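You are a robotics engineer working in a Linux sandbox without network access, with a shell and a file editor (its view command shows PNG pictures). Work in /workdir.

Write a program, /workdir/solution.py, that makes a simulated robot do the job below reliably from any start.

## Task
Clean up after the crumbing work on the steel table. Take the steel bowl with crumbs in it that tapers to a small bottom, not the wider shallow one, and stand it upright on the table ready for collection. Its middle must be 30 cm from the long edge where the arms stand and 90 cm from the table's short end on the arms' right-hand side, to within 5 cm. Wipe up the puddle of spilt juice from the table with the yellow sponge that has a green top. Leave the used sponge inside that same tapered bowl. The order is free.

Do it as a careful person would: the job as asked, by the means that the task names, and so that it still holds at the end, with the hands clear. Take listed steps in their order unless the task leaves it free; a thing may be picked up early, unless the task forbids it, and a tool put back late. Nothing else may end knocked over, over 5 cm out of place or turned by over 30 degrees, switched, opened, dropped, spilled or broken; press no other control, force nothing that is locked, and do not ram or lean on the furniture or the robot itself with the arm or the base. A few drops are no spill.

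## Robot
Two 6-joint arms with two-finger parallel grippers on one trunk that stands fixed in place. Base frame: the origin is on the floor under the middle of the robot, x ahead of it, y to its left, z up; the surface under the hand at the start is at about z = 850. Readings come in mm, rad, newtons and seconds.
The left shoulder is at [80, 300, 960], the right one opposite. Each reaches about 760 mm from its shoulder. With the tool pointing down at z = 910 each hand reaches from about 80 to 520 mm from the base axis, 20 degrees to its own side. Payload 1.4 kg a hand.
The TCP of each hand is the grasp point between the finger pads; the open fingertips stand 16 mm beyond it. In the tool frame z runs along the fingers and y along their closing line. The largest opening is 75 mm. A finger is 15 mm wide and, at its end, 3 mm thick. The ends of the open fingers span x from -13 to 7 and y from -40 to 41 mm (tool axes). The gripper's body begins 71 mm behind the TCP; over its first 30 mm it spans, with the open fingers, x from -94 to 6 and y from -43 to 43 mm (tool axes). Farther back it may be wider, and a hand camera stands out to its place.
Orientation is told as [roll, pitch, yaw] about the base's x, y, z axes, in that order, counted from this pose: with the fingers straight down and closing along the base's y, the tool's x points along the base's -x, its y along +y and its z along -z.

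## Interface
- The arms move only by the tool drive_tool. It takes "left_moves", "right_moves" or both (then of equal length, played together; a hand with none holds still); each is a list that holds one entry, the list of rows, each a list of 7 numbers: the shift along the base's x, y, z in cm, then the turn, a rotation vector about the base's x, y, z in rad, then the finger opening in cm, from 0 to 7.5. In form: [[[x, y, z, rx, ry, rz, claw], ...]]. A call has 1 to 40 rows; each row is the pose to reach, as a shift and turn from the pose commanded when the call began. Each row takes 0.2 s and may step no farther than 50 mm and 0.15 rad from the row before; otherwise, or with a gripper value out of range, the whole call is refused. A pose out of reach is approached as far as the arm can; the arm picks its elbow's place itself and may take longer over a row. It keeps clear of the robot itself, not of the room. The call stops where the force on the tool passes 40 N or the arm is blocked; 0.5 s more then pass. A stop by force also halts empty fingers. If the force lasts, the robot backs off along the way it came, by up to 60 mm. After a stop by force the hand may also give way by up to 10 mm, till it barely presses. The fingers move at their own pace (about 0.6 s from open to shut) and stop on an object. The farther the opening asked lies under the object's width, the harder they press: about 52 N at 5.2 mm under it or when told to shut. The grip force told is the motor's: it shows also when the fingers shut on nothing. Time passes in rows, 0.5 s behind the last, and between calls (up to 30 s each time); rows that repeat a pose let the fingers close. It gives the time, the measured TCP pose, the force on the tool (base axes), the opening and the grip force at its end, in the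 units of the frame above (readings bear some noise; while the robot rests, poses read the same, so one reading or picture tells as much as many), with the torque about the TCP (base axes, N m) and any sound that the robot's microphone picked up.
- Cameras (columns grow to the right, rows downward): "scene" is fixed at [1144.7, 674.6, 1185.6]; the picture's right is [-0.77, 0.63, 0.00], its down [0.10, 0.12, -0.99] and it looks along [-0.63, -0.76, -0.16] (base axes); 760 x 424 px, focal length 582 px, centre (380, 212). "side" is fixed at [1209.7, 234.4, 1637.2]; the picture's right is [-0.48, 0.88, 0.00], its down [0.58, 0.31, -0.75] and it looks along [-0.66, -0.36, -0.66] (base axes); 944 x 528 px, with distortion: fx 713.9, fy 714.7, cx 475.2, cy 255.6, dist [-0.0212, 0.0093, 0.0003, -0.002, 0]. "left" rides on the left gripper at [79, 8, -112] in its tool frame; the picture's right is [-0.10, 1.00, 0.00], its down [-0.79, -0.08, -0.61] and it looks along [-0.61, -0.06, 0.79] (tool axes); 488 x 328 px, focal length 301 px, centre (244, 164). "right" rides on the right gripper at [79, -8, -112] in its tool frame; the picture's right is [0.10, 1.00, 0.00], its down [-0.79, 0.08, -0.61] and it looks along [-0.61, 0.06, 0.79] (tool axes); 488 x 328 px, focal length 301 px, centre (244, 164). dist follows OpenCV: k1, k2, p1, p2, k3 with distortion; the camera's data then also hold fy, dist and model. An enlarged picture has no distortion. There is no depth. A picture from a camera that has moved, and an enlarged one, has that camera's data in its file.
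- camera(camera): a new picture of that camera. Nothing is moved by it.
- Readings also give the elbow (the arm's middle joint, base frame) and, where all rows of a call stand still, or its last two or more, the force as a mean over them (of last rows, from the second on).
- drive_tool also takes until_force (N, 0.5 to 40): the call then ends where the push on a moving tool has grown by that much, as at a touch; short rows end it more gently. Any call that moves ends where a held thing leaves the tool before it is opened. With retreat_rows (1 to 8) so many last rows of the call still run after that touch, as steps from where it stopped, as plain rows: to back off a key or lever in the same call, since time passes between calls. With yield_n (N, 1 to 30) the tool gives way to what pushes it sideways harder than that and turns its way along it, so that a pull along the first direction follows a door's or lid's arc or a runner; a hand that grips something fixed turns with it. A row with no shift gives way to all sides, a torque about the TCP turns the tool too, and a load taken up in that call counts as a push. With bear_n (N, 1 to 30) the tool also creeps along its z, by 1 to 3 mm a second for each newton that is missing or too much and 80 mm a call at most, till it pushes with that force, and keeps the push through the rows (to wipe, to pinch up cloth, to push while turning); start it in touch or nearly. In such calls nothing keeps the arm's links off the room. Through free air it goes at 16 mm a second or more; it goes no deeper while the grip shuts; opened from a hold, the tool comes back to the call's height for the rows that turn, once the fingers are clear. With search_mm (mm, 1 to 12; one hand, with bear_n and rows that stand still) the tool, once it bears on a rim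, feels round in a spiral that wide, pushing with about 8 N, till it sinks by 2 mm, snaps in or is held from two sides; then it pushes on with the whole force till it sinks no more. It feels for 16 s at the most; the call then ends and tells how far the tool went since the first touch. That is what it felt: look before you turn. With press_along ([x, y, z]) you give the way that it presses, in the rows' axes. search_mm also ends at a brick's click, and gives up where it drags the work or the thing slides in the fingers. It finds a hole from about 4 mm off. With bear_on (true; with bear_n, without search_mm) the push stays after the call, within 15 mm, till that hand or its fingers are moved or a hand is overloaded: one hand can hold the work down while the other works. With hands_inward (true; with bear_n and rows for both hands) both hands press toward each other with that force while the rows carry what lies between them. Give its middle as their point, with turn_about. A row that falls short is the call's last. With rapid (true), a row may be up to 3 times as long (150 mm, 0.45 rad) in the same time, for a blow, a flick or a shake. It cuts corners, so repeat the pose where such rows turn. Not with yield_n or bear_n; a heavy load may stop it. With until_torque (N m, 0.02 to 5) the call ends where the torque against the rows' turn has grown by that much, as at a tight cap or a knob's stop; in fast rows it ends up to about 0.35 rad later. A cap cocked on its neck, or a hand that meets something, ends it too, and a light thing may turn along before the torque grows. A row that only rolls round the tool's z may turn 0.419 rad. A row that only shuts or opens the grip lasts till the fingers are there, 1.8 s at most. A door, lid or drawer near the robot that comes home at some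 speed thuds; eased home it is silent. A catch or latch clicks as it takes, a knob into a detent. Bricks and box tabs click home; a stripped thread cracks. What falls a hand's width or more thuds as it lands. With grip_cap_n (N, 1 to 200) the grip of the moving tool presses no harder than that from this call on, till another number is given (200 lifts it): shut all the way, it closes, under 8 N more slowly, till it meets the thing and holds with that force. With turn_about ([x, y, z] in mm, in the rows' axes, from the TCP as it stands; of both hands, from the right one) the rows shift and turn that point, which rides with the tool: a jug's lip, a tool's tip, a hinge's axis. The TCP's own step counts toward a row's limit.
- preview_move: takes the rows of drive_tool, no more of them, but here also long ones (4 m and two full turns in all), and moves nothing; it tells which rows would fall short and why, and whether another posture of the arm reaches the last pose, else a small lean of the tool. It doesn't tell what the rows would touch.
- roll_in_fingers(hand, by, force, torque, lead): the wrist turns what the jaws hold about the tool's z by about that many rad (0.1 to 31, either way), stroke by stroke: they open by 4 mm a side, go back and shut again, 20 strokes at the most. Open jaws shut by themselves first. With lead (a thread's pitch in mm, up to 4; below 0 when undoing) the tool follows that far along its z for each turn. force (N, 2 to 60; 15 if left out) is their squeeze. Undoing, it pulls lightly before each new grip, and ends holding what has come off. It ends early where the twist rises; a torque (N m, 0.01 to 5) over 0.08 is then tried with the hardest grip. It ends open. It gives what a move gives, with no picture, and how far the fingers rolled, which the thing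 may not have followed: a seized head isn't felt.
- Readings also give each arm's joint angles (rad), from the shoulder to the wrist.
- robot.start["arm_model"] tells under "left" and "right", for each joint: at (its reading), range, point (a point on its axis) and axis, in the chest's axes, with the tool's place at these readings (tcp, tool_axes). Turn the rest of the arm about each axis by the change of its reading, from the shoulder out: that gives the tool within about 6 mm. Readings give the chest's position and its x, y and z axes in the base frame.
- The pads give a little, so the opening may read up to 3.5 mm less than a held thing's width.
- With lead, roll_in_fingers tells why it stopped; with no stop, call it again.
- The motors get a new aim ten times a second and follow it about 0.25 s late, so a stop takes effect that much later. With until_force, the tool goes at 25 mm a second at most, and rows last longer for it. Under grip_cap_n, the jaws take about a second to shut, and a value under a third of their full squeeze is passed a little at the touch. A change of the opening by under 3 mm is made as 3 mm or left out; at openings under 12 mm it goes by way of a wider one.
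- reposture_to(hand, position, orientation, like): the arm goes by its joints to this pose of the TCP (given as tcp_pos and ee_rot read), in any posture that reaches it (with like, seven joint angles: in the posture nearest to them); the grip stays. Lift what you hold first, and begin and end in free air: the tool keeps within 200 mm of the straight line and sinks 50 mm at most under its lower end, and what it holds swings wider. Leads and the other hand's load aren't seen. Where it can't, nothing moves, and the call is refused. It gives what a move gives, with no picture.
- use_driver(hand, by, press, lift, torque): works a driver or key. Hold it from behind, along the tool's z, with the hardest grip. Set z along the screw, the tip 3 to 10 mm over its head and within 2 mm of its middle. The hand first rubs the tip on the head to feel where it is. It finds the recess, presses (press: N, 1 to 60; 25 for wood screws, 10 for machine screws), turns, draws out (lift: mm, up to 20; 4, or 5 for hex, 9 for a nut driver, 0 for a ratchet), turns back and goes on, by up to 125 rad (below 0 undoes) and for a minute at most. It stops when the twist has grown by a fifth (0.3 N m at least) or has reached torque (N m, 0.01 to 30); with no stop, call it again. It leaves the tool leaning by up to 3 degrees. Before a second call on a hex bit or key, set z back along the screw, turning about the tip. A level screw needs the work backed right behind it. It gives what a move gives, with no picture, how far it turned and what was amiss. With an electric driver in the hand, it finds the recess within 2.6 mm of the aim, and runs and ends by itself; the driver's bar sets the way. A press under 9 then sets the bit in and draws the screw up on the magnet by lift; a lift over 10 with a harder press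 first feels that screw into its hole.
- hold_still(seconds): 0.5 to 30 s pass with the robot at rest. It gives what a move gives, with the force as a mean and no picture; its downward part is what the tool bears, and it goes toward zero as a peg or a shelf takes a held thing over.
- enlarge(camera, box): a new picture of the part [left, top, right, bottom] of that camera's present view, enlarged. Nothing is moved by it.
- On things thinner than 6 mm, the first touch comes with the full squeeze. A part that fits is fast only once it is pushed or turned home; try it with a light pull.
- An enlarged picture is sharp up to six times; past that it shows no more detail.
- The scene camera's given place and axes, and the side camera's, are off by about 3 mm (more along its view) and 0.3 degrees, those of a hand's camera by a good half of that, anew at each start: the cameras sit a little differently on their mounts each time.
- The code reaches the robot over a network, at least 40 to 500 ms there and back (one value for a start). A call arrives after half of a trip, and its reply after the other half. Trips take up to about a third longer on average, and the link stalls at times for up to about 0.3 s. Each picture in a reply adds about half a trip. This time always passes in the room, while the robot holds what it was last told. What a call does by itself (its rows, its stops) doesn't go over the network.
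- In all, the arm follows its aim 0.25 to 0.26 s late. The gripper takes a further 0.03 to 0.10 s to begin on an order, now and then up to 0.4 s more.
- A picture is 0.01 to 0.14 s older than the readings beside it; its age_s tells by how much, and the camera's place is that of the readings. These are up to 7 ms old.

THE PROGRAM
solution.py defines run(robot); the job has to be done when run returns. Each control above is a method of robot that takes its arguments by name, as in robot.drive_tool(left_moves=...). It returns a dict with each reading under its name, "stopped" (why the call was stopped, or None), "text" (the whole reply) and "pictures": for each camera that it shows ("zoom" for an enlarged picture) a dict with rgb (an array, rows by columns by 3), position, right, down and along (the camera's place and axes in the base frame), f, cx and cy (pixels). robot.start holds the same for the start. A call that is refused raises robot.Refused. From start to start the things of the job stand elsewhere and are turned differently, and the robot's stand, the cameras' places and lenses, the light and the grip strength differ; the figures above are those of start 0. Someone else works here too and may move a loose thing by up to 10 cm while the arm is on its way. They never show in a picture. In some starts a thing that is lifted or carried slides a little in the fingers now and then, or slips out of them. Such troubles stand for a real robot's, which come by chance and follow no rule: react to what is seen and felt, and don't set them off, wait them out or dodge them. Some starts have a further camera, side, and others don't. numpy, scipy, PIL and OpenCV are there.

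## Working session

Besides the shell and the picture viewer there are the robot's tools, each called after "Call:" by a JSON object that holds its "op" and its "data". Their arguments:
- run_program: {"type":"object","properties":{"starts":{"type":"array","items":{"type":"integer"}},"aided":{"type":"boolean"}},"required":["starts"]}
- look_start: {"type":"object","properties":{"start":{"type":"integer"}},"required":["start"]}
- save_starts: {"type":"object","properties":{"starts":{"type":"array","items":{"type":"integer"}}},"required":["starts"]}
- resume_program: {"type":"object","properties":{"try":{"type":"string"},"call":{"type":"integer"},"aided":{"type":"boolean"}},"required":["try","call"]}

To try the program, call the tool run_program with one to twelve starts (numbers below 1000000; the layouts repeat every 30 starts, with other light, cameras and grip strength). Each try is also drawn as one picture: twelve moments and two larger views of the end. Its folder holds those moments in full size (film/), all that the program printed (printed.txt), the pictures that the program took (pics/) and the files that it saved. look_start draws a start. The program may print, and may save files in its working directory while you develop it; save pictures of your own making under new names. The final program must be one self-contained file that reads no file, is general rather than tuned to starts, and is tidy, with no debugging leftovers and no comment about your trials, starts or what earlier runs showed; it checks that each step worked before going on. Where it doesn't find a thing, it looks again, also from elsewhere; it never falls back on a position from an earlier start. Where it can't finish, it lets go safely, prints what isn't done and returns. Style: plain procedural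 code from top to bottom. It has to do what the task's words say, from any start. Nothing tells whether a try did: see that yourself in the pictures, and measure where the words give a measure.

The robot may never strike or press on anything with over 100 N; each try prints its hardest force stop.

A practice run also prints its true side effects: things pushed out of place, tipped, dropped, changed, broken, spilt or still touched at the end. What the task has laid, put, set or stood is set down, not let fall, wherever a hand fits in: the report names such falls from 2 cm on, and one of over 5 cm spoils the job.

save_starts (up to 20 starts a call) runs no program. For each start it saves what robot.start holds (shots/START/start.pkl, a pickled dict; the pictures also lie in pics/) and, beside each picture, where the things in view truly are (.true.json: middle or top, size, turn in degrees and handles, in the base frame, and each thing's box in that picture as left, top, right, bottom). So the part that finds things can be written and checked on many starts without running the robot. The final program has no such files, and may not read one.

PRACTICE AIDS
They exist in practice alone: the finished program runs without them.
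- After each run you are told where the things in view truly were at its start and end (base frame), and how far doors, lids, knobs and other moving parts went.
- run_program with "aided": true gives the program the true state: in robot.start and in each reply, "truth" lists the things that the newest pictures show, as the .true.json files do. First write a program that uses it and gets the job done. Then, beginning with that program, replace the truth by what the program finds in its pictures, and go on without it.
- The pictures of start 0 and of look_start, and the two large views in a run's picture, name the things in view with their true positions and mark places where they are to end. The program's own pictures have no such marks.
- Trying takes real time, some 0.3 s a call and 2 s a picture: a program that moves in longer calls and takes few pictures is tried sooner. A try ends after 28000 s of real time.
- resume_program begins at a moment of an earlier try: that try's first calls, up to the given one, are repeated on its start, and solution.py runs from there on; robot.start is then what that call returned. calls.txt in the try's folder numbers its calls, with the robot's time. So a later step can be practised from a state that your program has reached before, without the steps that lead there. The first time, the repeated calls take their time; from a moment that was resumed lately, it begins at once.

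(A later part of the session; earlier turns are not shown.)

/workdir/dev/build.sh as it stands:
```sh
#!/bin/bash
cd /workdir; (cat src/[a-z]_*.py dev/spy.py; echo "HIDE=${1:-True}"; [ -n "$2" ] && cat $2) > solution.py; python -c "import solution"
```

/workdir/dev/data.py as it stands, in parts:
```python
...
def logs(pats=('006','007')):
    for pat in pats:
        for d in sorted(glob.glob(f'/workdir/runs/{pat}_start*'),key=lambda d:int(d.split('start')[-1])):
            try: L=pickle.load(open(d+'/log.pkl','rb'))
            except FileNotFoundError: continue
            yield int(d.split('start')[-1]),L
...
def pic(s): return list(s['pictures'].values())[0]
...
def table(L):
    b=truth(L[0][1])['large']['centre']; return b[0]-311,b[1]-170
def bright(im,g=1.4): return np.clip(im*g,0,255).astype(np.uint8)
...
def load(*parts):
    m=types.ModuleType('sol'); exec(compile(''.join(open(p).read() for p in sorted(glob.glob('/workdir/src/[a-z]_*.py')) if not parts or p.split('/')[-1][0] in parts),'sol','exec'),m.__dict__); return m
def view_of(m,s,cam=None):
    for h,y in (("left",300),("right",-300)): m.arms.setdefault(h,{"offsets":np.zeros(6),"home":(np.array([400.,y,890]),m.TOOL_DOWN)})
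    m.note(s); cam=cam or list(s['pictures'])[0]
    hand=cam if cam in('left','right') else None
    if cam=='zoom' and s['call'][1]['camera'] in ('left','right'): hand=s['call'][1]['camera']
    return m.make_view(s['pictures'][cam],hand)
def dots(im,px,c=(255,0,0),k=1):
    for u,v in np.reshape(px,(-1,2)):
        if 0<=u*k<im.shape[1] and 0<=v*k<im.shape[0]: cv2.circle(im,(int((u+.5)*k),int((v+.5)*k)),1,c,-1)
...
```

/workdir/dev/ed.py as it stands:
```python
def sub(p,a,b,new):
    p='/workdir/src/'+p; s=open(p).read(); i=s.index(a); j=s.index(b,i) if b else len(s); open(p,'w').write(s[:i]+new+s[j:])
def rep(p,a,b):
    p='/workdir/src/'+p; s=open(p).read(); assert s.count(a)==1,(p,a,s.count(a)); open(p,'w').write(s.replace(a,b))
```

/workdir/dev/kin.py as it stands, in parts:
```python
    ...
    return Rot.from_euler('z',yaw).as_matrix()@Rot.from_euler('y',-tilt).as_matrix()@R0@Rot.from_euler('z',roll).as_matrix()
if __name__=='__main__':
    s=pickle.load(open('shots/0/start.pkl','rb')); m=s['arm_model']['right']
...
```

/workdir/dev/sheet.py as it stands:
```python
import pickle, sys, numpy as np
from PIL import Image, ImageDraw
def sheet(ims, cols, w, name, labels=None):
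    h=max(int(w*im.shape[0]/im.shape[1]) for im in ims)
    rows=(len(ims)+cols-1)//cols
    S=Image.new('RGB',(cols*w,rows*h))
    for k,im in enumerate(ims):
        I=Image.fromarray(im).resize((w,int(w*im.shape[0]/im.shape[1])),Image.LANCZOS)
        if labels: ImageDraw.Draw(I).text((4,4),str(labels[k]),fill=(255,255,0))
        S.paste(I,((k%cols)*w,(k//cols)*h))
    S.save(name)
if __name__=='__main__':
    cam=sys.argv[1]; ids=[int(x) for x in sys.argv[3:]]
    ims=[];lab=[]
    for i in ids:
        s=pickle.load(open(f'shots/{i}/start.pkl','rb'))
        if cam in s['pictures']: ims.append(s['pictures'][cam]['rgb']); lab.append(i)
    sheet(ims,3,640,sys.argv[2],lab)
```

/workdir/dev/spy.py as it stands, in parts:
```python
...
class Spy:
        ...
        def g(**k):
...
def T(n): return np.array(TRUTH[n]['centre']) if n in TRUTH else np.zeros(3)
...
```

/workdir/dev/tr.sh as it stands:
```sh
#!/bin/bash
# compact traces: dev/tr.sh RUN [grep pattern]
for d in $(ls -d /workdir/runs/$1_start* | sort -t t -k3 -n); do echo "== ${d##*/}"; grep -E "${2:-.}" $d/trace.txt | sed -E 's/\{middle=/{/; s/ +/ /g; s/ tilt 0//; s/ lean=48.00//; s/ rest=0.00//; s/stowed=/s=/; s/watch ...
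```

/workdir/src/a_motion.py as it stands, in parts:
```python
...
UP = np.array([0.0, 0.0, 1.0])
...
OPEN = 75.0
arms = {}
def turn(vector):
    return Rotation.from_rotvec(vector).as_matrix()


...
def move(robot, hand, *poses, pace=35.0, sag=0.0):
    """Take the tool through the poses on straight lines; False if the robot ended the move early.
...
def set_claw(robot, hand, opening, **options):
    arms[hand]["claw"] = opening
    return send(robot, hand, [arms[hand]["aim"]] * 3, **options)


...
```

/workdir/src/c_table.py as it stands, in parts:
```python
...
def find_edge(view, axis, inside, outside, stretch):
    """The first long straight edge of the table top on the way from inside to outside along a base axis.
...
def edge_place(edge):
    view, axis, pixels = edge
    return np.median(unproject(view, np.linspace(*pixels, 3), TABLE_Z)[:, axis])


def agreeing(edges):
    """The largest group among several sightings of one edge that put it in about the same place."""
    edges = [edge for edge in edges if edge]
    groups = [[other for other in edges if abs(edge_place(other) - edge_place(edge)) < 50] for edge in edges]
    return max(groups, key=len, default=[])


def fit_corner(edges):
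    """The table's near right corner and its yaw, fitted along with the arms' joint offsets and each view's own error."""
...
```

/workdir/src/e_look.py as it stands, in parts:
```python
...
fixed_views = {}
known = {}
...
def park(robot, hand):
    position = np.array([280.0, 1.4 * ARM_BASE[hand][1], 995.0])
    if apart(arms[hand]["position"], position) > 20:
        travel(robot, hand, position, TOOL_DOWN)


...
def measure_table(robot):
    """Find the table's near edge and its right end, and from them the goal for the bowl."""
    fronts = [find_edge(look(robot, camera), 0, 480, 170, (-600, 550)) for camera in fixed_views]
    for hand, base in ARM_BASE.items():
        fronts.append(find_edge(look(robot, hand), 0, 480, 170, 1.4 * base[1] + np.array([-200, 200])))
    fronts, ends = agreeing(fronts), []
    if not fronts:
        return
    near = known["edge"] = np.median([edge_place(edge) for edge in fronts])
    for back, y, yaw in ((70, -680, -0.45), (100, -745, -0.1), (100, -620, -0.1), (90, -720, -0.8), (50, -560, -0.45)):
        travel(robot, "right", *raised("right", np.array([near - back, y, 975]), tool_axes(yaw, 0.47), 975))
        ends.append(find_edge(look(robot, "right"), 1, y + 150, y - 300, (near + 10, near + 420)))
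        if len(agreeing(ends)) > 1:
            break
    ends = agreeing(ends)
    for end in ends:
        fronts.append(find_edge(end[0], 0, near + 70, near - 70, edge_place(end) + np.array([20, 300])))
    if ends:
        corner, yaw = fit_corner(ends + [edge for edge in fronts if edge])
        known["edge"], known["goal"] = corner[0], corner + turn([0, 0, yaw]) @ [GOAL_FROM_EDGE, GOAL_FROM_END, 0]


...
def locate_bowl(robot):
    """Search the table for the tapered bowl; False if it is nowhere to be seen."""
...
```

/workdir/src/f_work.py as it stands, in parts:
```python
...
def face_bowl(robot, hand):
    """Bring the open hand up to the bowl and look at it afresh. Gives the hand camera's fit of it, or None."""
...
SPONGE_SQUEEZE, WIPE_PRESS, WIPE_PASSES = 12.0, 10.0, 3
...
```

View /workdir/view/a.png

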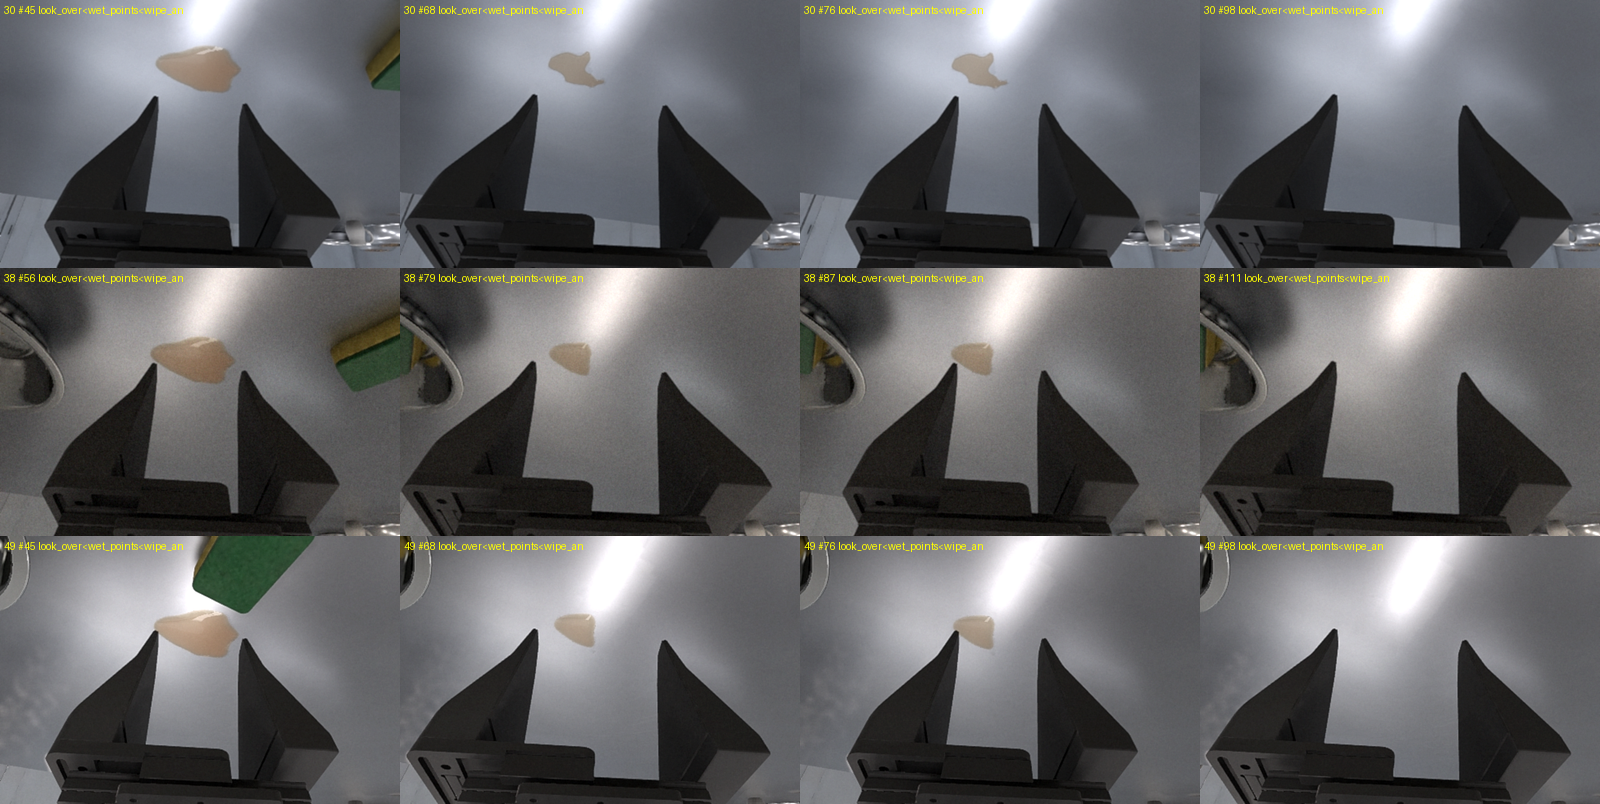

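View /workdir/runs/013_start30/film.png

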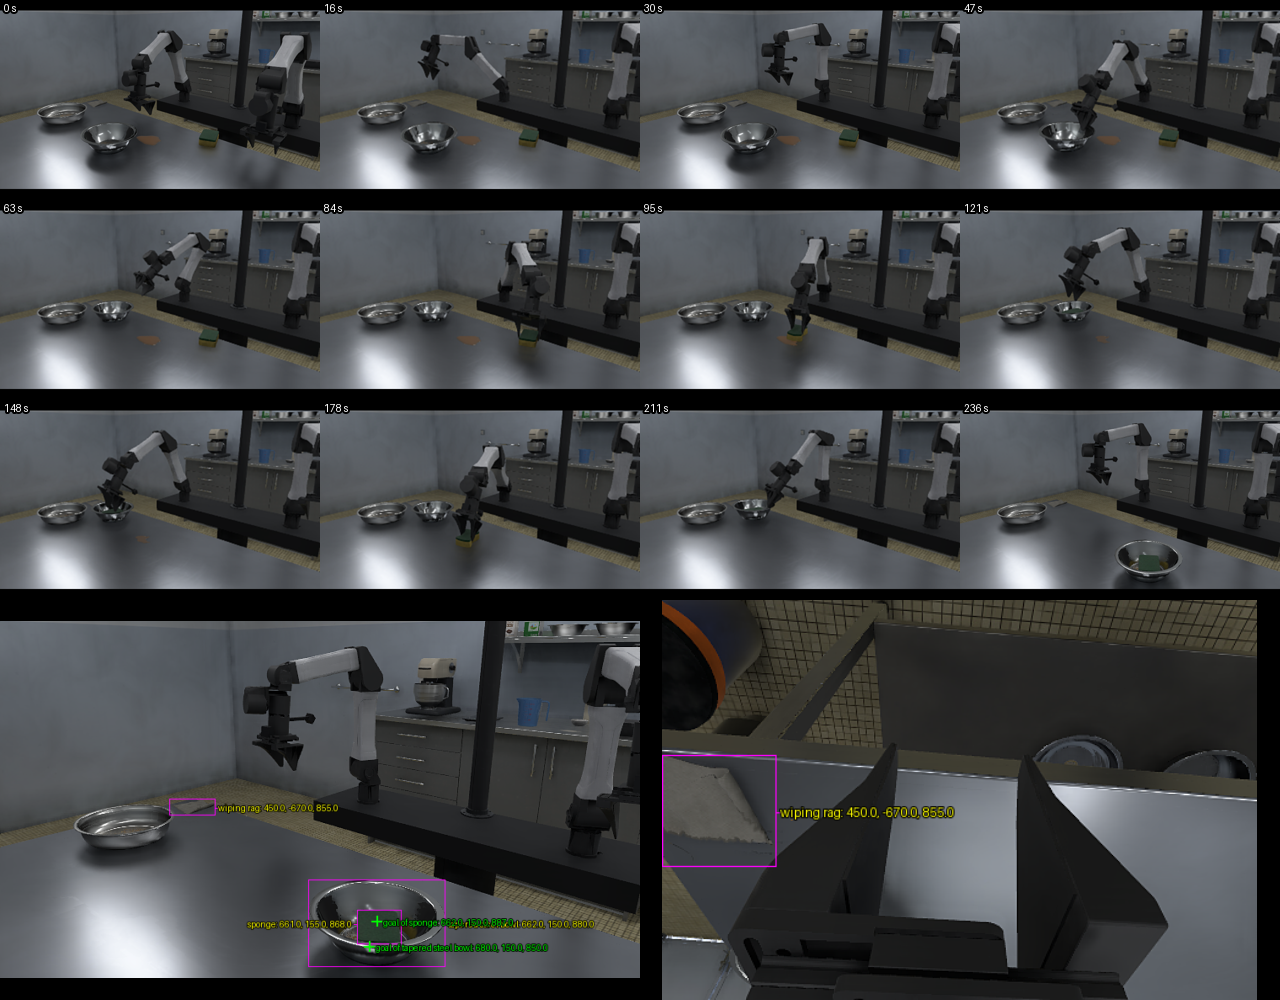

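```bash
cd /workdir; cat > dev/drop.py <<'E'

_ms=move_sponge; _c=[0]; _mode=[None]
def move_sponge(robot,hand,*poses,pace):
    if _mode[0] is None: _mode[0]=int(abs(T('sponge')[1]))%3; print('MODE',_mode[0])
    _c[0]+=1
    if _c[0]==(1,6,3)[_mode[0]]:
        if _mode[0]==2: move(robot,hand,*poses[:2],pace=pace); rest=poses[2:]
        else:
            mid=((poses[0][0]*0.7+poses[1][0]*0.3),poses[0][1]); move(robot,hand,poses[0],mid,pace=pace); rest=poses[1:]
        set_claw(robot,hand,OPEN)
        if _mode[0]!=1: move(robot,hand,(arms[hand]['position']+45*UP,arms[hand]['axes']))
        set_claw(robot,hand,0.0,grip_cap_n=SPONGE_SQUEEZE); print('DROPPED',arms[hand]['position'],arms[hand]['width'])
        return _ms(robot,hand,*rest,pace=pace)
    return _ms(robot,hand,*poses,pace=pace)
E
dev/build.sh True dev/drop.py
```

```text
(no output)
```

Call:
{"op": "run_program", "data": {"starts": [31,33,34,36,43,45], "aided": true}}

```text
start 31: the program ran to its end; ended at 250 s after 122 calls; force stops 0; side effects: none; picture: runs/014_start31/film.png
truly, at the start (base frame, mm): tapered steel bowl middle [684.0, -226.0, 880.0], turned -3.0 degrees; steel table top [930.0, 50.0, 850.0], turned -90.0 degrees; sponge middle [421.0, 57.0, 866.0]; large shallow steel bowl middle [641.0, -630.0, 875.0], turned -90.0 degrees; wiping rag middle [400.0, -720.0, 855.0], its own corners [[365.0, -792.0, 852.0], [336.0, -774.0, 851.0], [331.0, -749.0, 860.0], [409.0, -797.0, 851.0]], 30% lying open
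truly, at the end (base frame, mm): tapered steel bowl middle [637.0, 82.0, 880.0], turned 19.0 degrees; steel table top [930.0, 50.0, 850.0], turned -90.0 degrees; sponge middle [641.0, 68.0, 885.0]; wiping rag middle [400.0, -720.0, 855.0], its own corners [[365.0, -792.0, 852.0], [336.0, -774.0, 851.0], [331.0, -749.0, 860.0], [409.0, -797.0, 851.0]], 30% lying open; large shallow steel bowl middle [641.0, -630.0, 875.0], turned -90.0 degrees
The job is done. cpu 26s stops 0

start 33: the program ran to its end; ended at 249 s after 121 calls; force stops 0; side effects: none; picture: runs/014_start33/film.png
truly, at the start (base frame, mm): tapered steel bowl middle [655.0, -176.0, 880.0], turned 102.0 degrees; steel table top [930.0, 100.0, 850.0], turned -90.0 degrees; sponge middle [405.0, 25.0, 866.0]; wiping rag middle [400.0, -670.0, 855.0], its own corners [[365.0, -742.0, 852.0], [336.0, -724.0, 851.0], [331.0, -699.0, 860.0], [409.0, -747.0, 851.0]], 30% lying open; large shallow steel bowl middle [641.0, -580.0, 875.0], turned -90.0 degrees
truly, at the end (base frame, mm): tapered steel bowl middle [627.0, 136.0, 880.0], turned 127.0 degrees; steel table top [930.0, 100.0, 850.0], turned -90.0 degrees; sponge middle [635.0, 142.0, 870.0]; wiping rag middle [400.0, -670.0, 855.0], its own corners [[365.0, -742.0, 852.0], [336.0, -724.0, 851.0], [331.0, -699.0, 860.0], [409.0, -747.0, 851.0]], 30% lying open; large shallow steel bowl middle [641.0, -580.0, 875.0], turned -90.0 degrees
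The job is done. cpu 29s stops 0

start 34: the program ran to its end; ended at 297 s after 127 calls; force stops 0; side effects: none; picture: runs/014_start34/film.png
truly, at the start (base frame, mm): tapered steel bowl middle [671.0, -230.0, 880.0], turned -90.0 degrees; sponge middle [434.0, 36.0, 866.0]; large shallow steel bowl middle [641.0, -630.0, 875.0], turned -90.0 degrees; wiping rag middle [400.0, -720.0, 855.0], its own corners [[365.0, -792.0, 852.0], [336.0, -774.0, 851.0], [331.0, -749.0, 860.0], [409.0, -797.0, 851.0]], 30% lying open
truly, at the end (base frame, mm): tapered steel bowl middle [634.0, 84.0, 880.0], turned -60.0 degrees; sponge middle [628.0, 89.0, 885.0]; wiping rag middle [400.0, -720.0, 855.0], its own corners [[365.0, -792.0, 852.0], [336.0, -774.0, 851.0], [331.0, -749.0, 860.0], [409.0, -797.0, 851.0]], 30% lying open; large shallow steel bowl middle [641.0, -630.0, 875.0], turned -90.0 degrees
The job is done. cpu 30s stops 0

start 36: the program ran to its end; ended at 286 s after 124 calls; force stops 0; side effects: none; picture: runs/014_start36/film.png
truly, at the start (base frame, mm): tapered steel bowl middle [614.0, -169.0, 880.0], turned 23.0 degrees; steel table top [880.0, 100.0, 850.0], turned -90.0 degrees; sponge middle [348.0, 66.0, 866.0]; large shallow steel bowl middle [591.0, -580.0, 875.0], turned -90.0 degrees; wiping rag middle [350.0, -670.0, 855.0], its own corners [[315.0, -742.0, 852.0], [286.0, -724.0, 851.0], [281.0, -699.0, 860.0], [359.0, -747.0, 851.0]], 30% lying open
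truly, at the end (base frame, mm): tapered steel bowl middle [581.0, 142.0, 880.0], turned 51.0 degrees; steel table top [880.0, 100.0, 850.0], turned -90.0 degrees; sponge middle [580.0, 139.0, 885.0]; wiping rag middle [350.0, -670.0, 855.0], its own corners [[315.0, -742.0, 852.0], [286.0, -724.0, 851.0], [281.0, -699.0, 860.0], [359.0, -747.0, 851.0]], 30% lying open; large shallow steel bowl middle [591.0, -580.0, 875.0], turned -90.0 degrees
The job is done. cpu 25s stops 0

start 43: the program ran to its end; ended at 253 s after 122 calls; force stops 0; side effects: none; picture: runs/014_start43/film.png
truly, at the start (base frame, mm): tapered steel bowl middle [727.0, -249.0, 880.0], turned -136.0 degrees; steel table top [980.0, 50.0, 850.0], turned -90.0 degrees; sponge middle [452.0, -119.0, 866.0]; wiping rag middle [450.0, -720.0, 855.0], its own corners [[415.0, -792.0, 852.0], [386.0, -774.0, 851.0], [381.0, -749.0, 860.0], [459.0, -797.0, 851.0]], 30% lying open; large shallow steel bowl middle [691.0, -630.0, 875.0], turned -90.0 degrees
truly, at the end (base frame, mm): tapered steel bowl middle [681.0, 95.0, 880.0], turned -117.0 degrees; steel table top [980.0, 50.0, 850.0], turned -90.0 degrees; sponge middle [679.0, 89.0, 885.0]; wiping rag middle [450.0, -720.0, 855.0], its own corners [[415.0, -792.0, 852.0], [386.0, -774.0, 851.0], [381.0, -749.0, 860.0], [459.0, -797.0, 851.0]], 30% lying open
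The job is done. cpu 25s stops 0

start 45: the program ran to its end; ended at 238 s after 118 calls; force stops 0; side effects: none; picture: runs/014_start45/film.png
truly, at the start (base frame, mm): tapered steel bowl middle [672.0, -122.0, 880.0], turned -143.0 degrees; steel table top [930.0, 150.0, 850.0], turned -90.0 degrees; sponge middle [370.0, 70.0, 866.0]; wiping rag middle [400.0, -620.0, 855.0], its own corners [[365.0, -692.0, 852.0], [336.0, -674.0, 851.0], [331.0, -649.0, 860.0], [409.0, -697.0, 851.0]], 30% lying open; large shallow steel bowl middle [641.0, -530.0, 875.0], turned -90.0 degrees
truly, at the end (base frame, mm): tapered steel bowl middle [619.0, 170.0, 880.0], turned -128.0 degrees; steel table top [930.0, 150.0, 850.0], turned -90.0 degrees; sponge middle [626.0, 161.0, 869.0]; wiping rag middle [400.0, -620.0, 855.0], its own corners [[365.0, -692.0, 852.0], [336.0, -674.0, 851.0], [331.0, -649.0, 860.0], [409.0, -697.0, 851.0]], 30% lying open; large shallow steel bowl middle [641.0, -530.0, 875.0], turned -90.0 degrees
The job is done. cpu 28s stops 1
```

```bash
cd /workdir; dev/tr.sh 014 'MODE|DROP|measure|take|wipe|wet|locate_sp|hand_over|!' | cut -c1-170
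```

```text
== 014_start31
13 t16 measure_table None edge=323.40 goal=[631.7 94.4] true [630. 100.]
23 t30 locate_sponge True sponge={[416.9 57.4] yaw=-683.02 e=[ 0.3 -0. 0.1] m=0.97} true [421. 57. 866.]
42 t64 wet_points right 1344pts@[ 526.5 -149. ] true [ 527. -148.]
51 t79 take_sponge right True sponge={[427. 58.2] yaw=-683.55 e=[-6.2 -2.4 0.5] m=0.98} true [423. 56. 867.]
MODE 2
DROPPED [ 567.4 -180.3 922.2] 0.0
59 t103 wipe right False 
66 t112 locate_sponge True sponge={[ 552.3 -140.8] yaw=-492.15 rest=1.57 e=[0.1 0. 0. ] m=0.93} true [ 555. -142. 882.]
71 t123 wet_points right 458pts@[ 518.8 -123.6] true [ 527. -148.]
80 t138 take_sponge right True sponge={[ 559. -138.7] yaw=-312.76 rest=1.57 e=[-4.8 -1.8 3. ] m=0.95} true [ 554. -141. 883.]
91 t196 wipe right True 
99 t212 wet_points right 0pts@0 true [ 527. -148.]
== 014_start33
13 t17 measure_table None edge=329.10 goal=[626.9 146.4] true [630. 150.]
23 t34 locate_sponge True sponge={[404.7 32.2] yaw=956.62 e=[ 0.5 -0.1 0.1] m=0.93} true [405. 25. 866.]
40 t69 wet_points right 1432pts@[527.9 -93.2] true [527. -98.]
51 t87 take_sponge right True sponge={[405.1 31.5] yaw=1136.05 e=[-0.1 1.8 1.1] m=0.98} true [405. 26. 866.]
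MODE 2
DROPPED [ 579.2 -131.1 916.7] 0.0
59 t113 wipe right False 
66 t123 locate_sponge True sponge={[565.4 -64.5] yaw=22.64 e=[ 0.4 -0.1 0.1] m=0.93} true [566. -73. 866.]
71 t136 wet_points right 0pts@0 true [527. -98.]
80 t153 take_sponge right True sponge={[568. -67.5] yaw=22.51 e=[-0.7 2.3 0. ] m=0.98} true [567. -72. 866.]
89 t189 wipe right True 
97 t206 wet_points right 0pts@0 true [527. -98.]
== 014_start34
13 t19 measure_table None edge=328.95 goal=[629.8 90.6] true [630. 100.]
23 t36 locate_sponge True sponge={[428.8 17.5] yaw=582.16 e=[ 0.2 -0. 0. ] m=0.98} true [434. 36. 866.]
44 t80 wet_points right 1378pts@[ 531.7 -141.9] true [ 527. -148.]
53 t100 take_sponge right True sponge={[433.9 42.5] yaw=762.07 e=[-13.3 -0.8 3.6] m=0.98} true [435. 38. 867.]
MODE 2
DROPPED [ 579.7 -171. 931.6] 0.0
61 t125 wipe right False 
68 t135 locate_sponge True sponge={[ 558.5 -145.9] yaw=-851.16 rest=1.57 e=[-0.1 0. 0. ] m=0.89} true [ 559. -130. 882.]
73 t151 wet_points right 459pts@[ 521.4 -117.9] true [ 527. -148.]
82 t170 take_sponge right True sponge={[ 562.7 -124.1] yaw=-673.41 rest=1.57 e=[-9.7 0.5 6. ] m=0.95} true [ 558. -130. 883.]
93 t230 wipe right True 
101 t248 wet_points right 0pts@0 true [ 527. -148.]
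== 014_start36
13 t17 measure_table None edge=282.95 goal=[578.2 146.1] true [580. 150.]
23 t32 locate_sponge True sponge={[336.2 61.4] yaw=473.84 e=[-0. -0. 0.] m=0.97} true [348. 66. 866.]
40 t66 wet_points right 1479pts@[475.8 -98.3] true [477. -98.]
49 t84 take_sponge right True sponge={[343.1 70. ] yaw=473.28 e=[-2.7 -0.4 0.5] m=0.98} true [346. 65. 866.]
MODE 2
DROPPED [ 526.2 -128.9 915.2] 0.0
57 t111 wipe right False 
65 t128 locate_sponge True sponge={[487.5 -75.5] yaw=-103.90 rest=1.57 e=[7.9 0.7 1.2] m=0.97} true [483. -82. 882.]
70 t141 wet_points right 168pts@[447. -75.8] true [477. -98.]
81 t160 take_sponge right True sponge={[481.2 -75.7] yaw=78.14 rest=1.57 e=[-0. -0.3 2. ] m=0.95} true [481. -81. 883.]
93 t228 wipe right True 
101 t244 wet_points right 0pts@0 true [477. -98.]
== 014_start43
13 t15 measure_table None edge=377.53 goal=[679.9 95.5] true [680. 100.]
23 t29 locate_sponge True sponge={[ 449.7 -115.3] yaw=-257.80 e=[ 0.5 -0. 0.1] m=0.94} true [ 452. -119. 866.]
42 t64 wet_points right 1449pts@[ 581.6 -151.8] true [ 577. -148.]
51 t81 take_sponge right True sponge={[ 452.9 -116.9] yaw=-256.99 e=[ 1.8 1.4 -1.8] m=0.98} true [ 452. -119. 866.]
MODE 2
DROPPED [ 618. -188.2 915. ] 0.0
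59 t106 wipe right False 
66 t115 locate_sponge True sponge={[ 592.3 -148.5] yaw=568.73 rest=1.57 e=[0.1 0. 0. ] m=0.95} true [ 590. -152. 882.]
71 t126 wet_points right 488pts@[ 572.5 -125. ] true [ 577. -148.]
80 t141 take_sponge right True sponge={[ 594.4 -150.4] yaw=749.64 rest=1.57 e=[ 3.7 1.1 -0.5] m=0.96} true [ 591. -153. 883.]
89 t197 wipe right True 
97 t213 wet_points right 0pts@0 true [ 577. -148.]
== 014_start45
15 t21 measure_table None edge=318.72 goal=[626.2 178.2] true [630. 200.]
25 t36 locate_sponge True sponge={[365.4 68.1] yaw=-135.61 e=[0. 0. 0.1] m=0.97} true [370. 70. 866.]
43 t72 wet_points right 1666pts@[541.5 -49.9] true [527. -48.]
54 t90 take_sponge right True sponge={[370.9 79.6] yaw=39.80 e=[-1.1 1.6 -0.4] m=0.96} true [371. 70. 867.]
MODE 1
63 t131 wipe right True 
 ! 66 drive_tool set_claw<move_sponge<hold_sponge_over None ['heard: thud']
DROPPED [564.9 -95.9 952.8] 0.0
72 t153 wet_points right 0pts@0 true [527. -48.]
77 t159 locate_sponge True sponge={[ 566.5 -108.1] yaw=-148.12 e=[ 0.4 -0. 0.1] m=0.95} true [ 573. -105. 866.]
89 t185 take_sponge right True sponge={[574.2 -98.5] yaw=28.65 e=[ 1.7 1.4 -1.3] m=0.96} true [ 574. -106. 866.]
```

```bash
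cd /workdir/dev; python - <<'E'
from data import *
ims=[];lab=[]
for st,L in logs(['014']):
    w=[s for t,s in L if 'wet_points' in t][-1]; f=[s for t,s in L if t.startswith('face_bowl') and ('right' in s['pictures'] or 'left' in s['pictures'])][-1]; z=[s for t,s in L if t.startswith('watch')][-1]
    for s in (w,f,z): ims.append(bright(pic(s)['rgb'],1.3)); lab.append(f"{st} #{s['n']}")
sheet(ims,6,260,'/workdir/view/a.png',lab)
E
```

```text
(no output)
```

View /workdir/view/a.png

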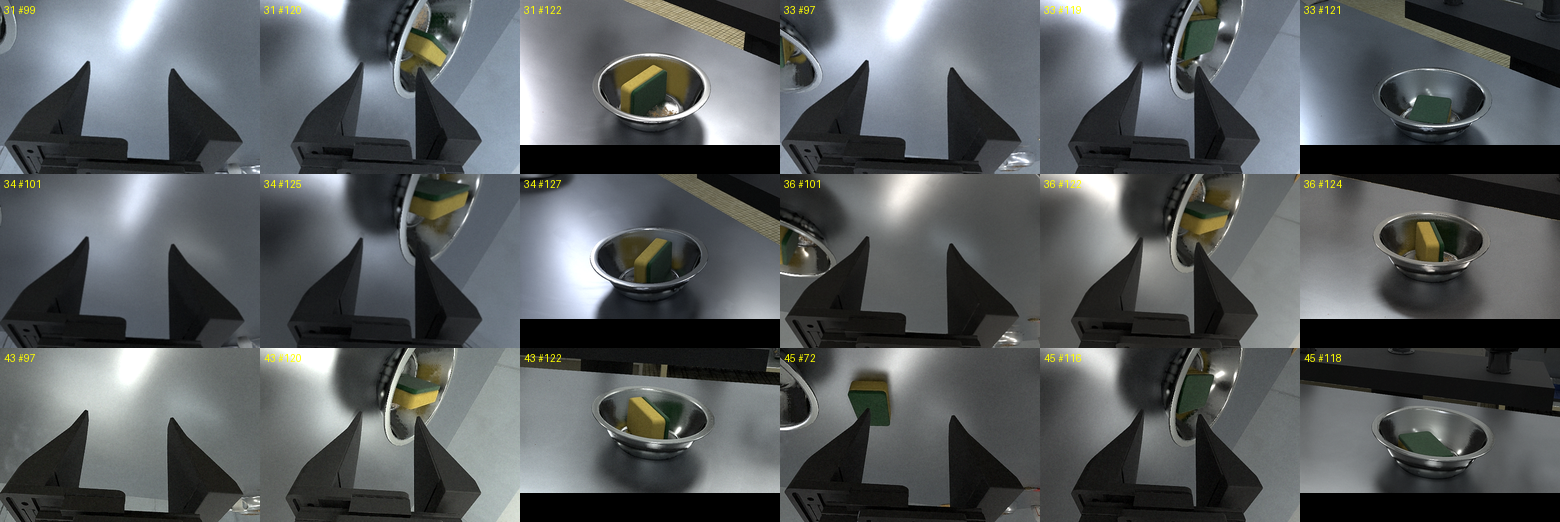

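```bash
cd /workdir/dev; cat > t_goal.py <<'E'
from data import *
m=load()
def edges_of(L):
    m.arms.clear(); view_of(m,L[0][1],'left')
    for a in m.arms.values(): a['home']=(a['position'],a['axes'])
    E,R=table(L); ed=[]; ends=[]
    for tag,s in L:
        if tag.startswith('measure_table'):
            v=view_of(m,s); y=v['pivot'][1]
            if not v['hand']: ed.append(m.find_edge(v,0,480,170,(-600,550)))
            elif y>-500: ed.append(m.find_edge(v,0,480,170,y+np.array([-200,200])))
            else: ends.append(m.find_edge(v,1,y+150,y-300,(E+10,E+420)))
    ed=m.agreeing(ed); ends=m.agreeing(ends)
    ed+=[m.find_edge(e[0],0,E+70,E-70,m.edge_place(e)+np.array([20,300])) for e in ends]
    return ends+[e for e in ed if e]
if __name__=='__main__':
  ims=[];lab=[]
  for st,L in logs(sys.argv[1:]):
    E,R=table(L); ed=edges_of(L); raw=[round(m.edge_place(e)-(E,R)[e[1]]) for e in ed]
    c,yaw=m.fit_corner(ed); g=c+m.turn([0,0,yaw])@[300,900,0]
    print(st,'raw',raw,'corner',c[:2]-(E,R),'yaw',np.degrees(yaw).round(2),'goal',g[:2]-(E+300,R+900),'off',np.degrees(m.arms['right']['offsets']))
    if st in (45,19):
        for v in {id(e[0]):e[0] for e in ed}.values():
            im=bright(v['rgb'],1.3).copy()
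            for e in ed:
                if e[0] is v: dots(im,np.linspace(*e[2],20))
            ims.append(im); lab.append(str(st))
  sheet(ims,5,320,'/workdir/view/a.png',lab)
E
python t_goal.py 009 010 011 012 013 014
```

```text
0 raw [25, 4, -20, -14, 10] corner [-4.6  5.8] yaw 0.23 goal [-8.1  7. ] off [-0.3  0.1 -1.1 -2.  -0.9  0.3]
1 raw [-41, -16, -4, 6, 13] corner [-2.6 -0.1] yaw 0.21 goal [-6.  1.] off [ 0.1  0.9  0.9  1.6 -1.  -0.7]
2 raw [0, 8, 1, -3, 1] corner [-0.3 -1.7] yaw 0.15 goal [-2.6 -0.9] off [ 0.4  0.7  0.1 -0.5 -0.4  0.3]
3 raw [2, 4, -4, -4, -19] corner [-4.3  3.9] yaw -0.25 goal [-0.5  2.6] off [-0.2  0.8  0.3  0.3  1.7  1.1]
4 raw [-49, -30, -3, 10, 7, -1] corner [-3.8 -6.6] yaw -0.25 goal [ 0.1 -7.9] off [-0.2  1.3  1.   2.3  0.4  3.3]
5 raw [4, 7, 17, 0, -4, -14, -20] corner [ 2.4 -0.4] yaw 0.13 goal [0.3 0.3] off [-0.1  0.7  0.5 -0.8  2.   2.6]
6 raw [-6, -1, 2, 4, -1, -3, -4] corner [-0.9 -0.1] yaw -0.23 goal [ 2.7 -1.3] off [ 0.   1.   0.7 -0.6  0.5  0.3]
7 raw [-22, -12, -20, 2, 4, -4, -14] corner [-4.9  5.7] yaw -0.05 goal [-4.2  5.4] off [-0.3  0.4  1.3  1.8 -0.   0.7]
8 raw [-51, -12, -5, 6, 7] corner [-2.8 -7.5] yaw 0.15 goal [-5.1 -6.8] off [ 0.5  0.6  0.9  1.7 -1.3 -1.3]
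9 raw [-19, -12, 4, -13, 4, 10, 13] corner [-1.  -2.3] yaw -0.01 goal [-0.9 -2.3] off [-0.1  1.2  0.5  0.2 -0.8 -1.3]
10 raw [-5, -2, 6, -4, -3, 2, 2] corner [-2.9 -3.2] yaw -0.25 goal [ 1.  -4.5] off [-0.1  0.4  0.5 -0.9  0.  -0.7]
11 raw [32, 26, -1, 0, -16, 8, 25] corner [ 0.6 -1.4] yaw 0.06 goal [-0.3 -1.1] off [ 0.1  0.6 -0.9 -4.5 -0.6 -1.8]
12 raw [8, 9, 0, 3, -3, -8, -15, -20] corner [-0.5 -2.1] yaw -0.03 goal [ 0.1 -2.3] off [-0.1  0.3  0.1 -1.1  1.6  3.1]
13 raw [13, 7, -4, 1, -5, -10, -2, -1] corner [-1.5 -1.7] yaw 0.08 goal [-2.7 -1.3] off [-0.1  0.4 -0.5 -1.2  0.4 -0.4]
14 raw [-7, -3, -3, 8, -1, 3, 7, 8] corner [ 2.8 -1. ] yaw 0.02 goal [ 2.4 -0.9] off [ 0.2  0.4  0.5 -0.5 -0.3 -0.8]
15 raw [-3, -2, 7, -7, 10, -2, -8, -10] corner [ 0.4 -2.6] yaw -0.03 goal [ 0.8 -2.8] off [-0.4  0.3  0.3 -0.5  2.  -0. ]
16 raw [-24, -16, 37, 5, -6, 6, 2, -5] corner [ 4.1 -4.2] yaw 0.08 goal [ 2.9 -3.7] off [ 0.1  1.2  0.8  0.7  1.  -0. ]
17 raw [-1, 2, -16, 2, -8, -6, -21, -32] corner [-2.3 -0.6] yaw 0.12 goal [-4.2 -0. ] off [0.1 0.2 0.7 0.6 2.2 3. ]
18 raw [58, 46, -24, 2, 7, -16, -8, 2] corner [-1.6  6.3] yaw 0.0 goal [-1.6  6.3] off [-0.4 -0.4 -1.  -3.9  0.1  2.1]
19 raw [-67, -68, 4, -5, -6, 10, 9, 13] corner [-2.8 -8.3] yaw 0.02 goal [-3.  -8.2] off [ 0.6  1.   1.2  2.4 -1.3 -1.1]
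0 raw [30, 24, 4, -20, -16, -3, 8] corner [-3.9 -0.5] yaw 0.23 goal [-7.5  0.7] off [-0.3 -0.1 -1.2 -2.4 -1.1  0.8]
4 raw [-49, -30, -3, 10, 7, -1] corner [-4.2 -6.9] yaw -0.25 goal [-0.2 -8.2] off [-0.2  1.1  1.1  2.2  0.3  3.3]
11 raw [31, 26, -1, -1, -17, 8, 26] corner [ 1.  -1.9] yaw 0.08 goal [-0.3 -1.5] off [ 0.1  0.7 -0.9 -4.5 -0.5 -1.8]
19 raw [-68, -67, 4, -6, 10, 11, 14] corner [-4.4 -6.2] yaw -0.08 goal [-3.1 -6.6] off [ 0.6  1.4  1.2  2.4 -1.7 -0.8]
30 raw [29, 26, 7, -20, -13, 0, 10] corner [-3.5  0.4] yaw 0.16 goal [-6.   1.2] off [-0.3 -0.2 -0.2 -3.1 -1.7  1.3]
38 raw [-48, -42, -18, -6, 2, 4, 5] corner [-4.8 -8.7] yaw 0.03 goal [-5.2 -8.6] off [ 0.4  0.7  0.7  1.4 -0.9 -1.2]
49 raw [-64, -63, 3, -6, 10, 11, 14] corner [-1.6 -8.9] yaw -0.03 goal [-1.1 -9.1] off [ 0.7  1.3  1.   2.1 -1.4 -1. ]
31 raw [-41, -29, 4, -2, 6, 7, 4] corner [-8.2 -2.8] yaw -0.56 goal [ 0.7 -5.8] off [-0.1  1.   0.4  1.8 -1.3 -0.4]
33 raw [2, 2, 9, -2, -5, -12, -18] corner [0.7 0.1] yaw 0.18 goal [-2.1  1.1] off [ 0.2  0.7  0.1 -0.2  1.9  1.4]
34 raw [-47, -31, -1, 10, 8, 0, -13] corner [-1.1 -9. ] yaw -0.06 goal [-0.2 -9.3] off [-0.2  0.5  1.3  2.2  0.3  3. ]
36 raw [-11, -9, -8, -4, 2, -2, -3] corner [ 3.  -4.8] yaw 0.3 goal [-1.8 -3.2] off [ 0.2  0.4  0.3  0.3  0.4 -0. ]
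43 raw [9, 5, 10, -5, -8, -1, 2] corner [-2.8 -3.1] yaw -0.14 goal [-0.7 -3.8] off [-0.2  0.  -0.2 -1.1 -0.1 -0.5]
45 raw [-2, -5, 3, 5, 6, -6, -9, -13, -12] corner [ 4.6 -5.9] yaw -0.03 goal [ 5.1 -6. ] off [-0.   1.  -0.1 -1.1  2.9 -0.1]
```

View /workdir/view/a.png

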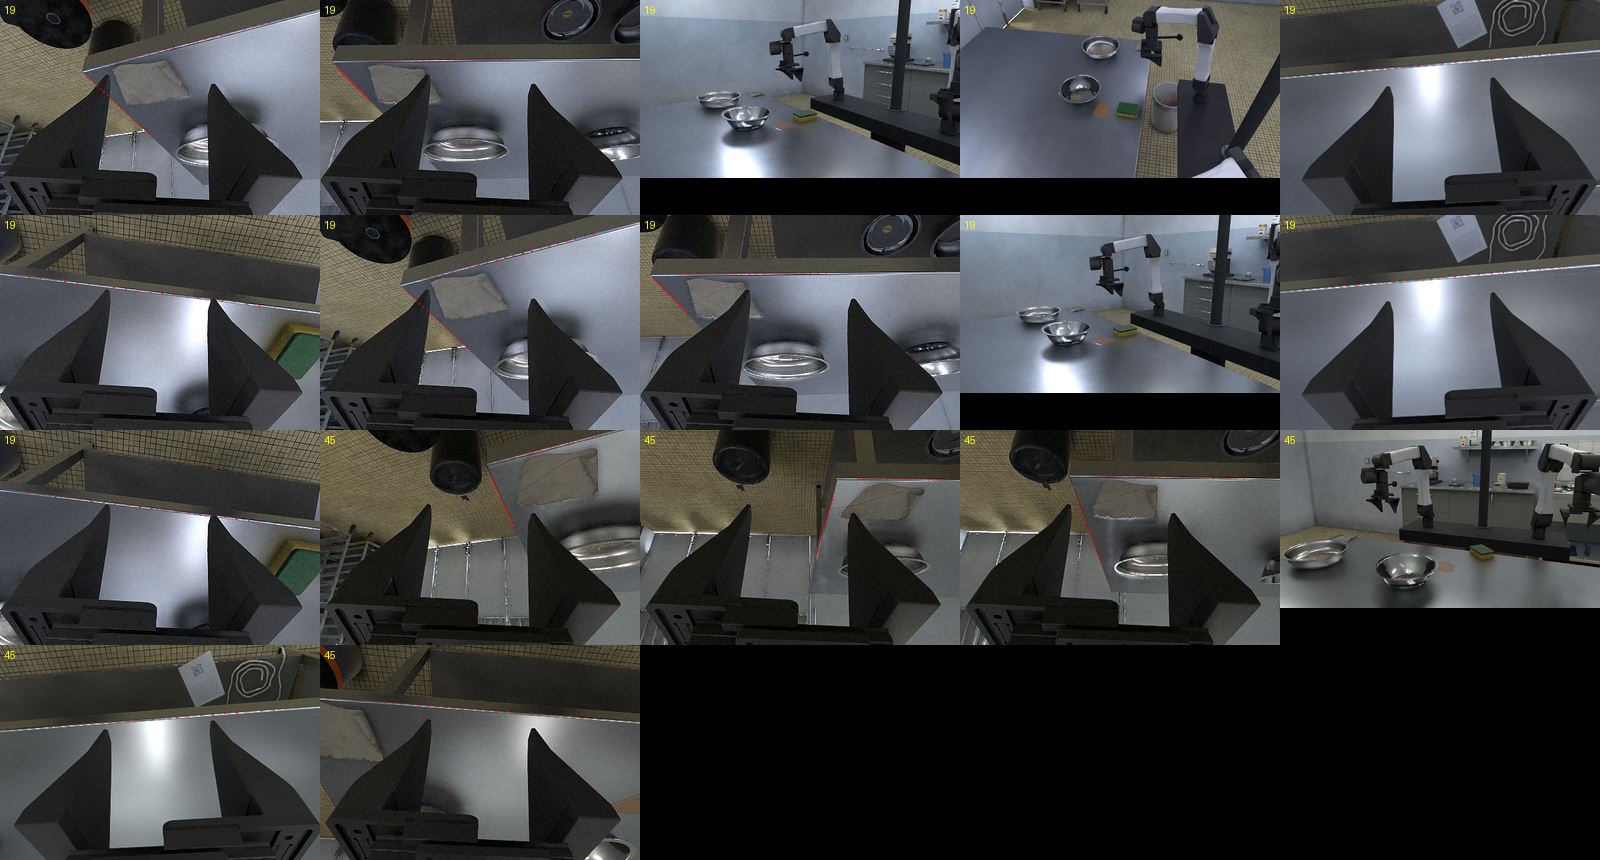

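```bash
cd /workdir/dev; cat > t_goal2.py <<'E'
from data import *
m=load()
def replay(L,side=False):
    m.arms.clear(); view_of(m,L[0][1],'left')
    for a in m.arms.values(): a['home']=(a['position'],a['axes'])
    S=[s for t,s in L if t.startswith('measure_table')]; it=iter(S)
    m.fixed_views.clear(); m.fixed_views.update({k:None for s in S for k in s['pictures'] if k in('scene','side')})
    class Out(Exception): pass
    def look(r,c):
        s=next(it,None)
        if s is None: return view_of(m,S[-1])
        return view_of(m,s)
    m.look=look; m.travel=lambda *a,**k:True; got=[]
    fc=m.fit_corner
    def spy(ed): got.append((ed,[m.edge_place(e) for e in ed])); return fc(ed)
    m.fit_corner=spy; m.known.clear(); m.measure_table(None); m.fit_corner=fc
    return got[-1] if got else ([],[])
if __name__=='__main__':
  ims=[];lab=[];G=[]
  for st,L in logs(sys.argv[2:]):
    E,R=table(L); ed,raw=replay(L); g=m.known['goal'][:2]-(E+300,R+900); G.append(g)
    if np.linalg.norm(g)>float(sys.argv[1]):
        print(st,'raw',[('xy'[e[1]],round(r-(E,R)[e[1]])) for e,r in zip(ed,raw)],'edge',round(m.known['edge']-E),'goal',g,'off',np.degrees(m.arms['right']['offsets']))
        for v in {id(e[0]):e[0] for e in ed}.values():
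            if v['hand']!='right' or v['pivot'][1]>-500: continue
            im=bright(v['rgb'],1.3).copy()
            for e in ed:
                if e[0] is v: dots(im,np.linspace(*e[2],12))
            ims.append(im); lab.append(str(st))
  print(np.mean(G,0),np.std(G,0),np.abs(G).max(0))
  if ims: sheet(ims,3,488,'/workdir/view/a.png',lab)
E
python t_goal2.py 11 009 010 011 012 013 014
```

```text
0 raw [('y', 25), ('y', 25), ('x', 4), ('x', -20), ('x', -14), ('x', 10), ('x', 10)] edge -5 goal [-8.5  8. ] off [-0.3  0.3 -1.  -1.9 -0.9  0.3]
19 raw [('y', -68), ('y', -67), ('x', 4), ('x', -6), ('x', 10), ('x', 10), ('x', 18)] edge -2 goal [ -1.9 -14.8] off [ 0.6  0.9  1.2  1.9 -1.8 -0.9]
45 raw [('y', -22), ('y', 4), ('x', 5), ('x', 6), ('x', -6), ('x', -13), ('x', -12)] edge -11 goal [ -3.8 -21.8] off [ 0.2 -1.5 -4.6  4.  -1.2  2.6]
[-1.6 -3.6] [2.9 5.3] [ 8.5 21.8]
```

View /workdir/view/a.png

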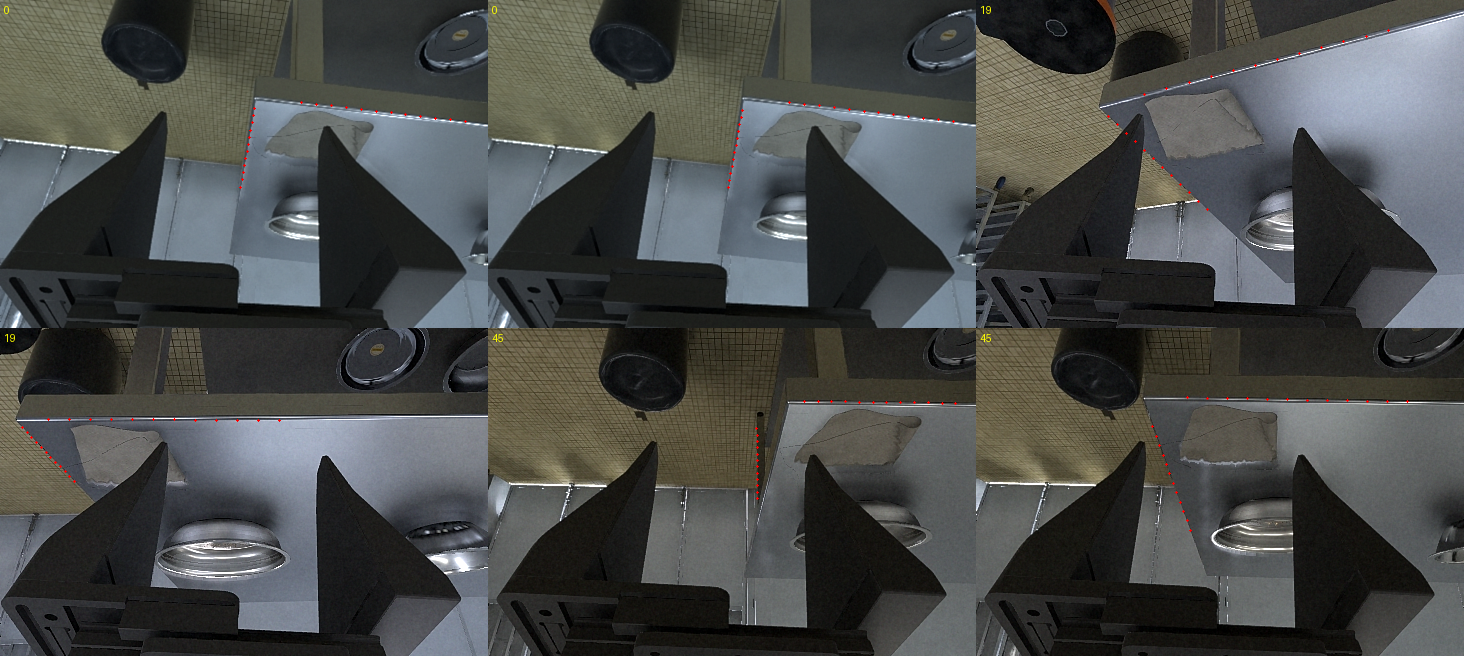

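```bash
cd /workdir/dev; python - <<'E'
from ed import *
rep('e_look.py','''        ends.append(find_edge(look(robot, "right"), 1, y + 150, y - 300, (near + 10, near + 420)))
        if len(agreeing(ends)) > 1:
            break
''','''        ends.append(find_edge(look(robot, "right"), 1, y + 150, y - 300, (near + 10, near + 420)))
''')
E
cat > meas.py <<'E'

def clean_up(robot):
    for hand in arms:
        park(robot, hand)
    measure_table(robot)
    park(robot, "right")
    locate_bowl(robot)
    face_bowl(robot, "right")
E
./build.sh True dev/meas.py
```

```text
(no output)
```

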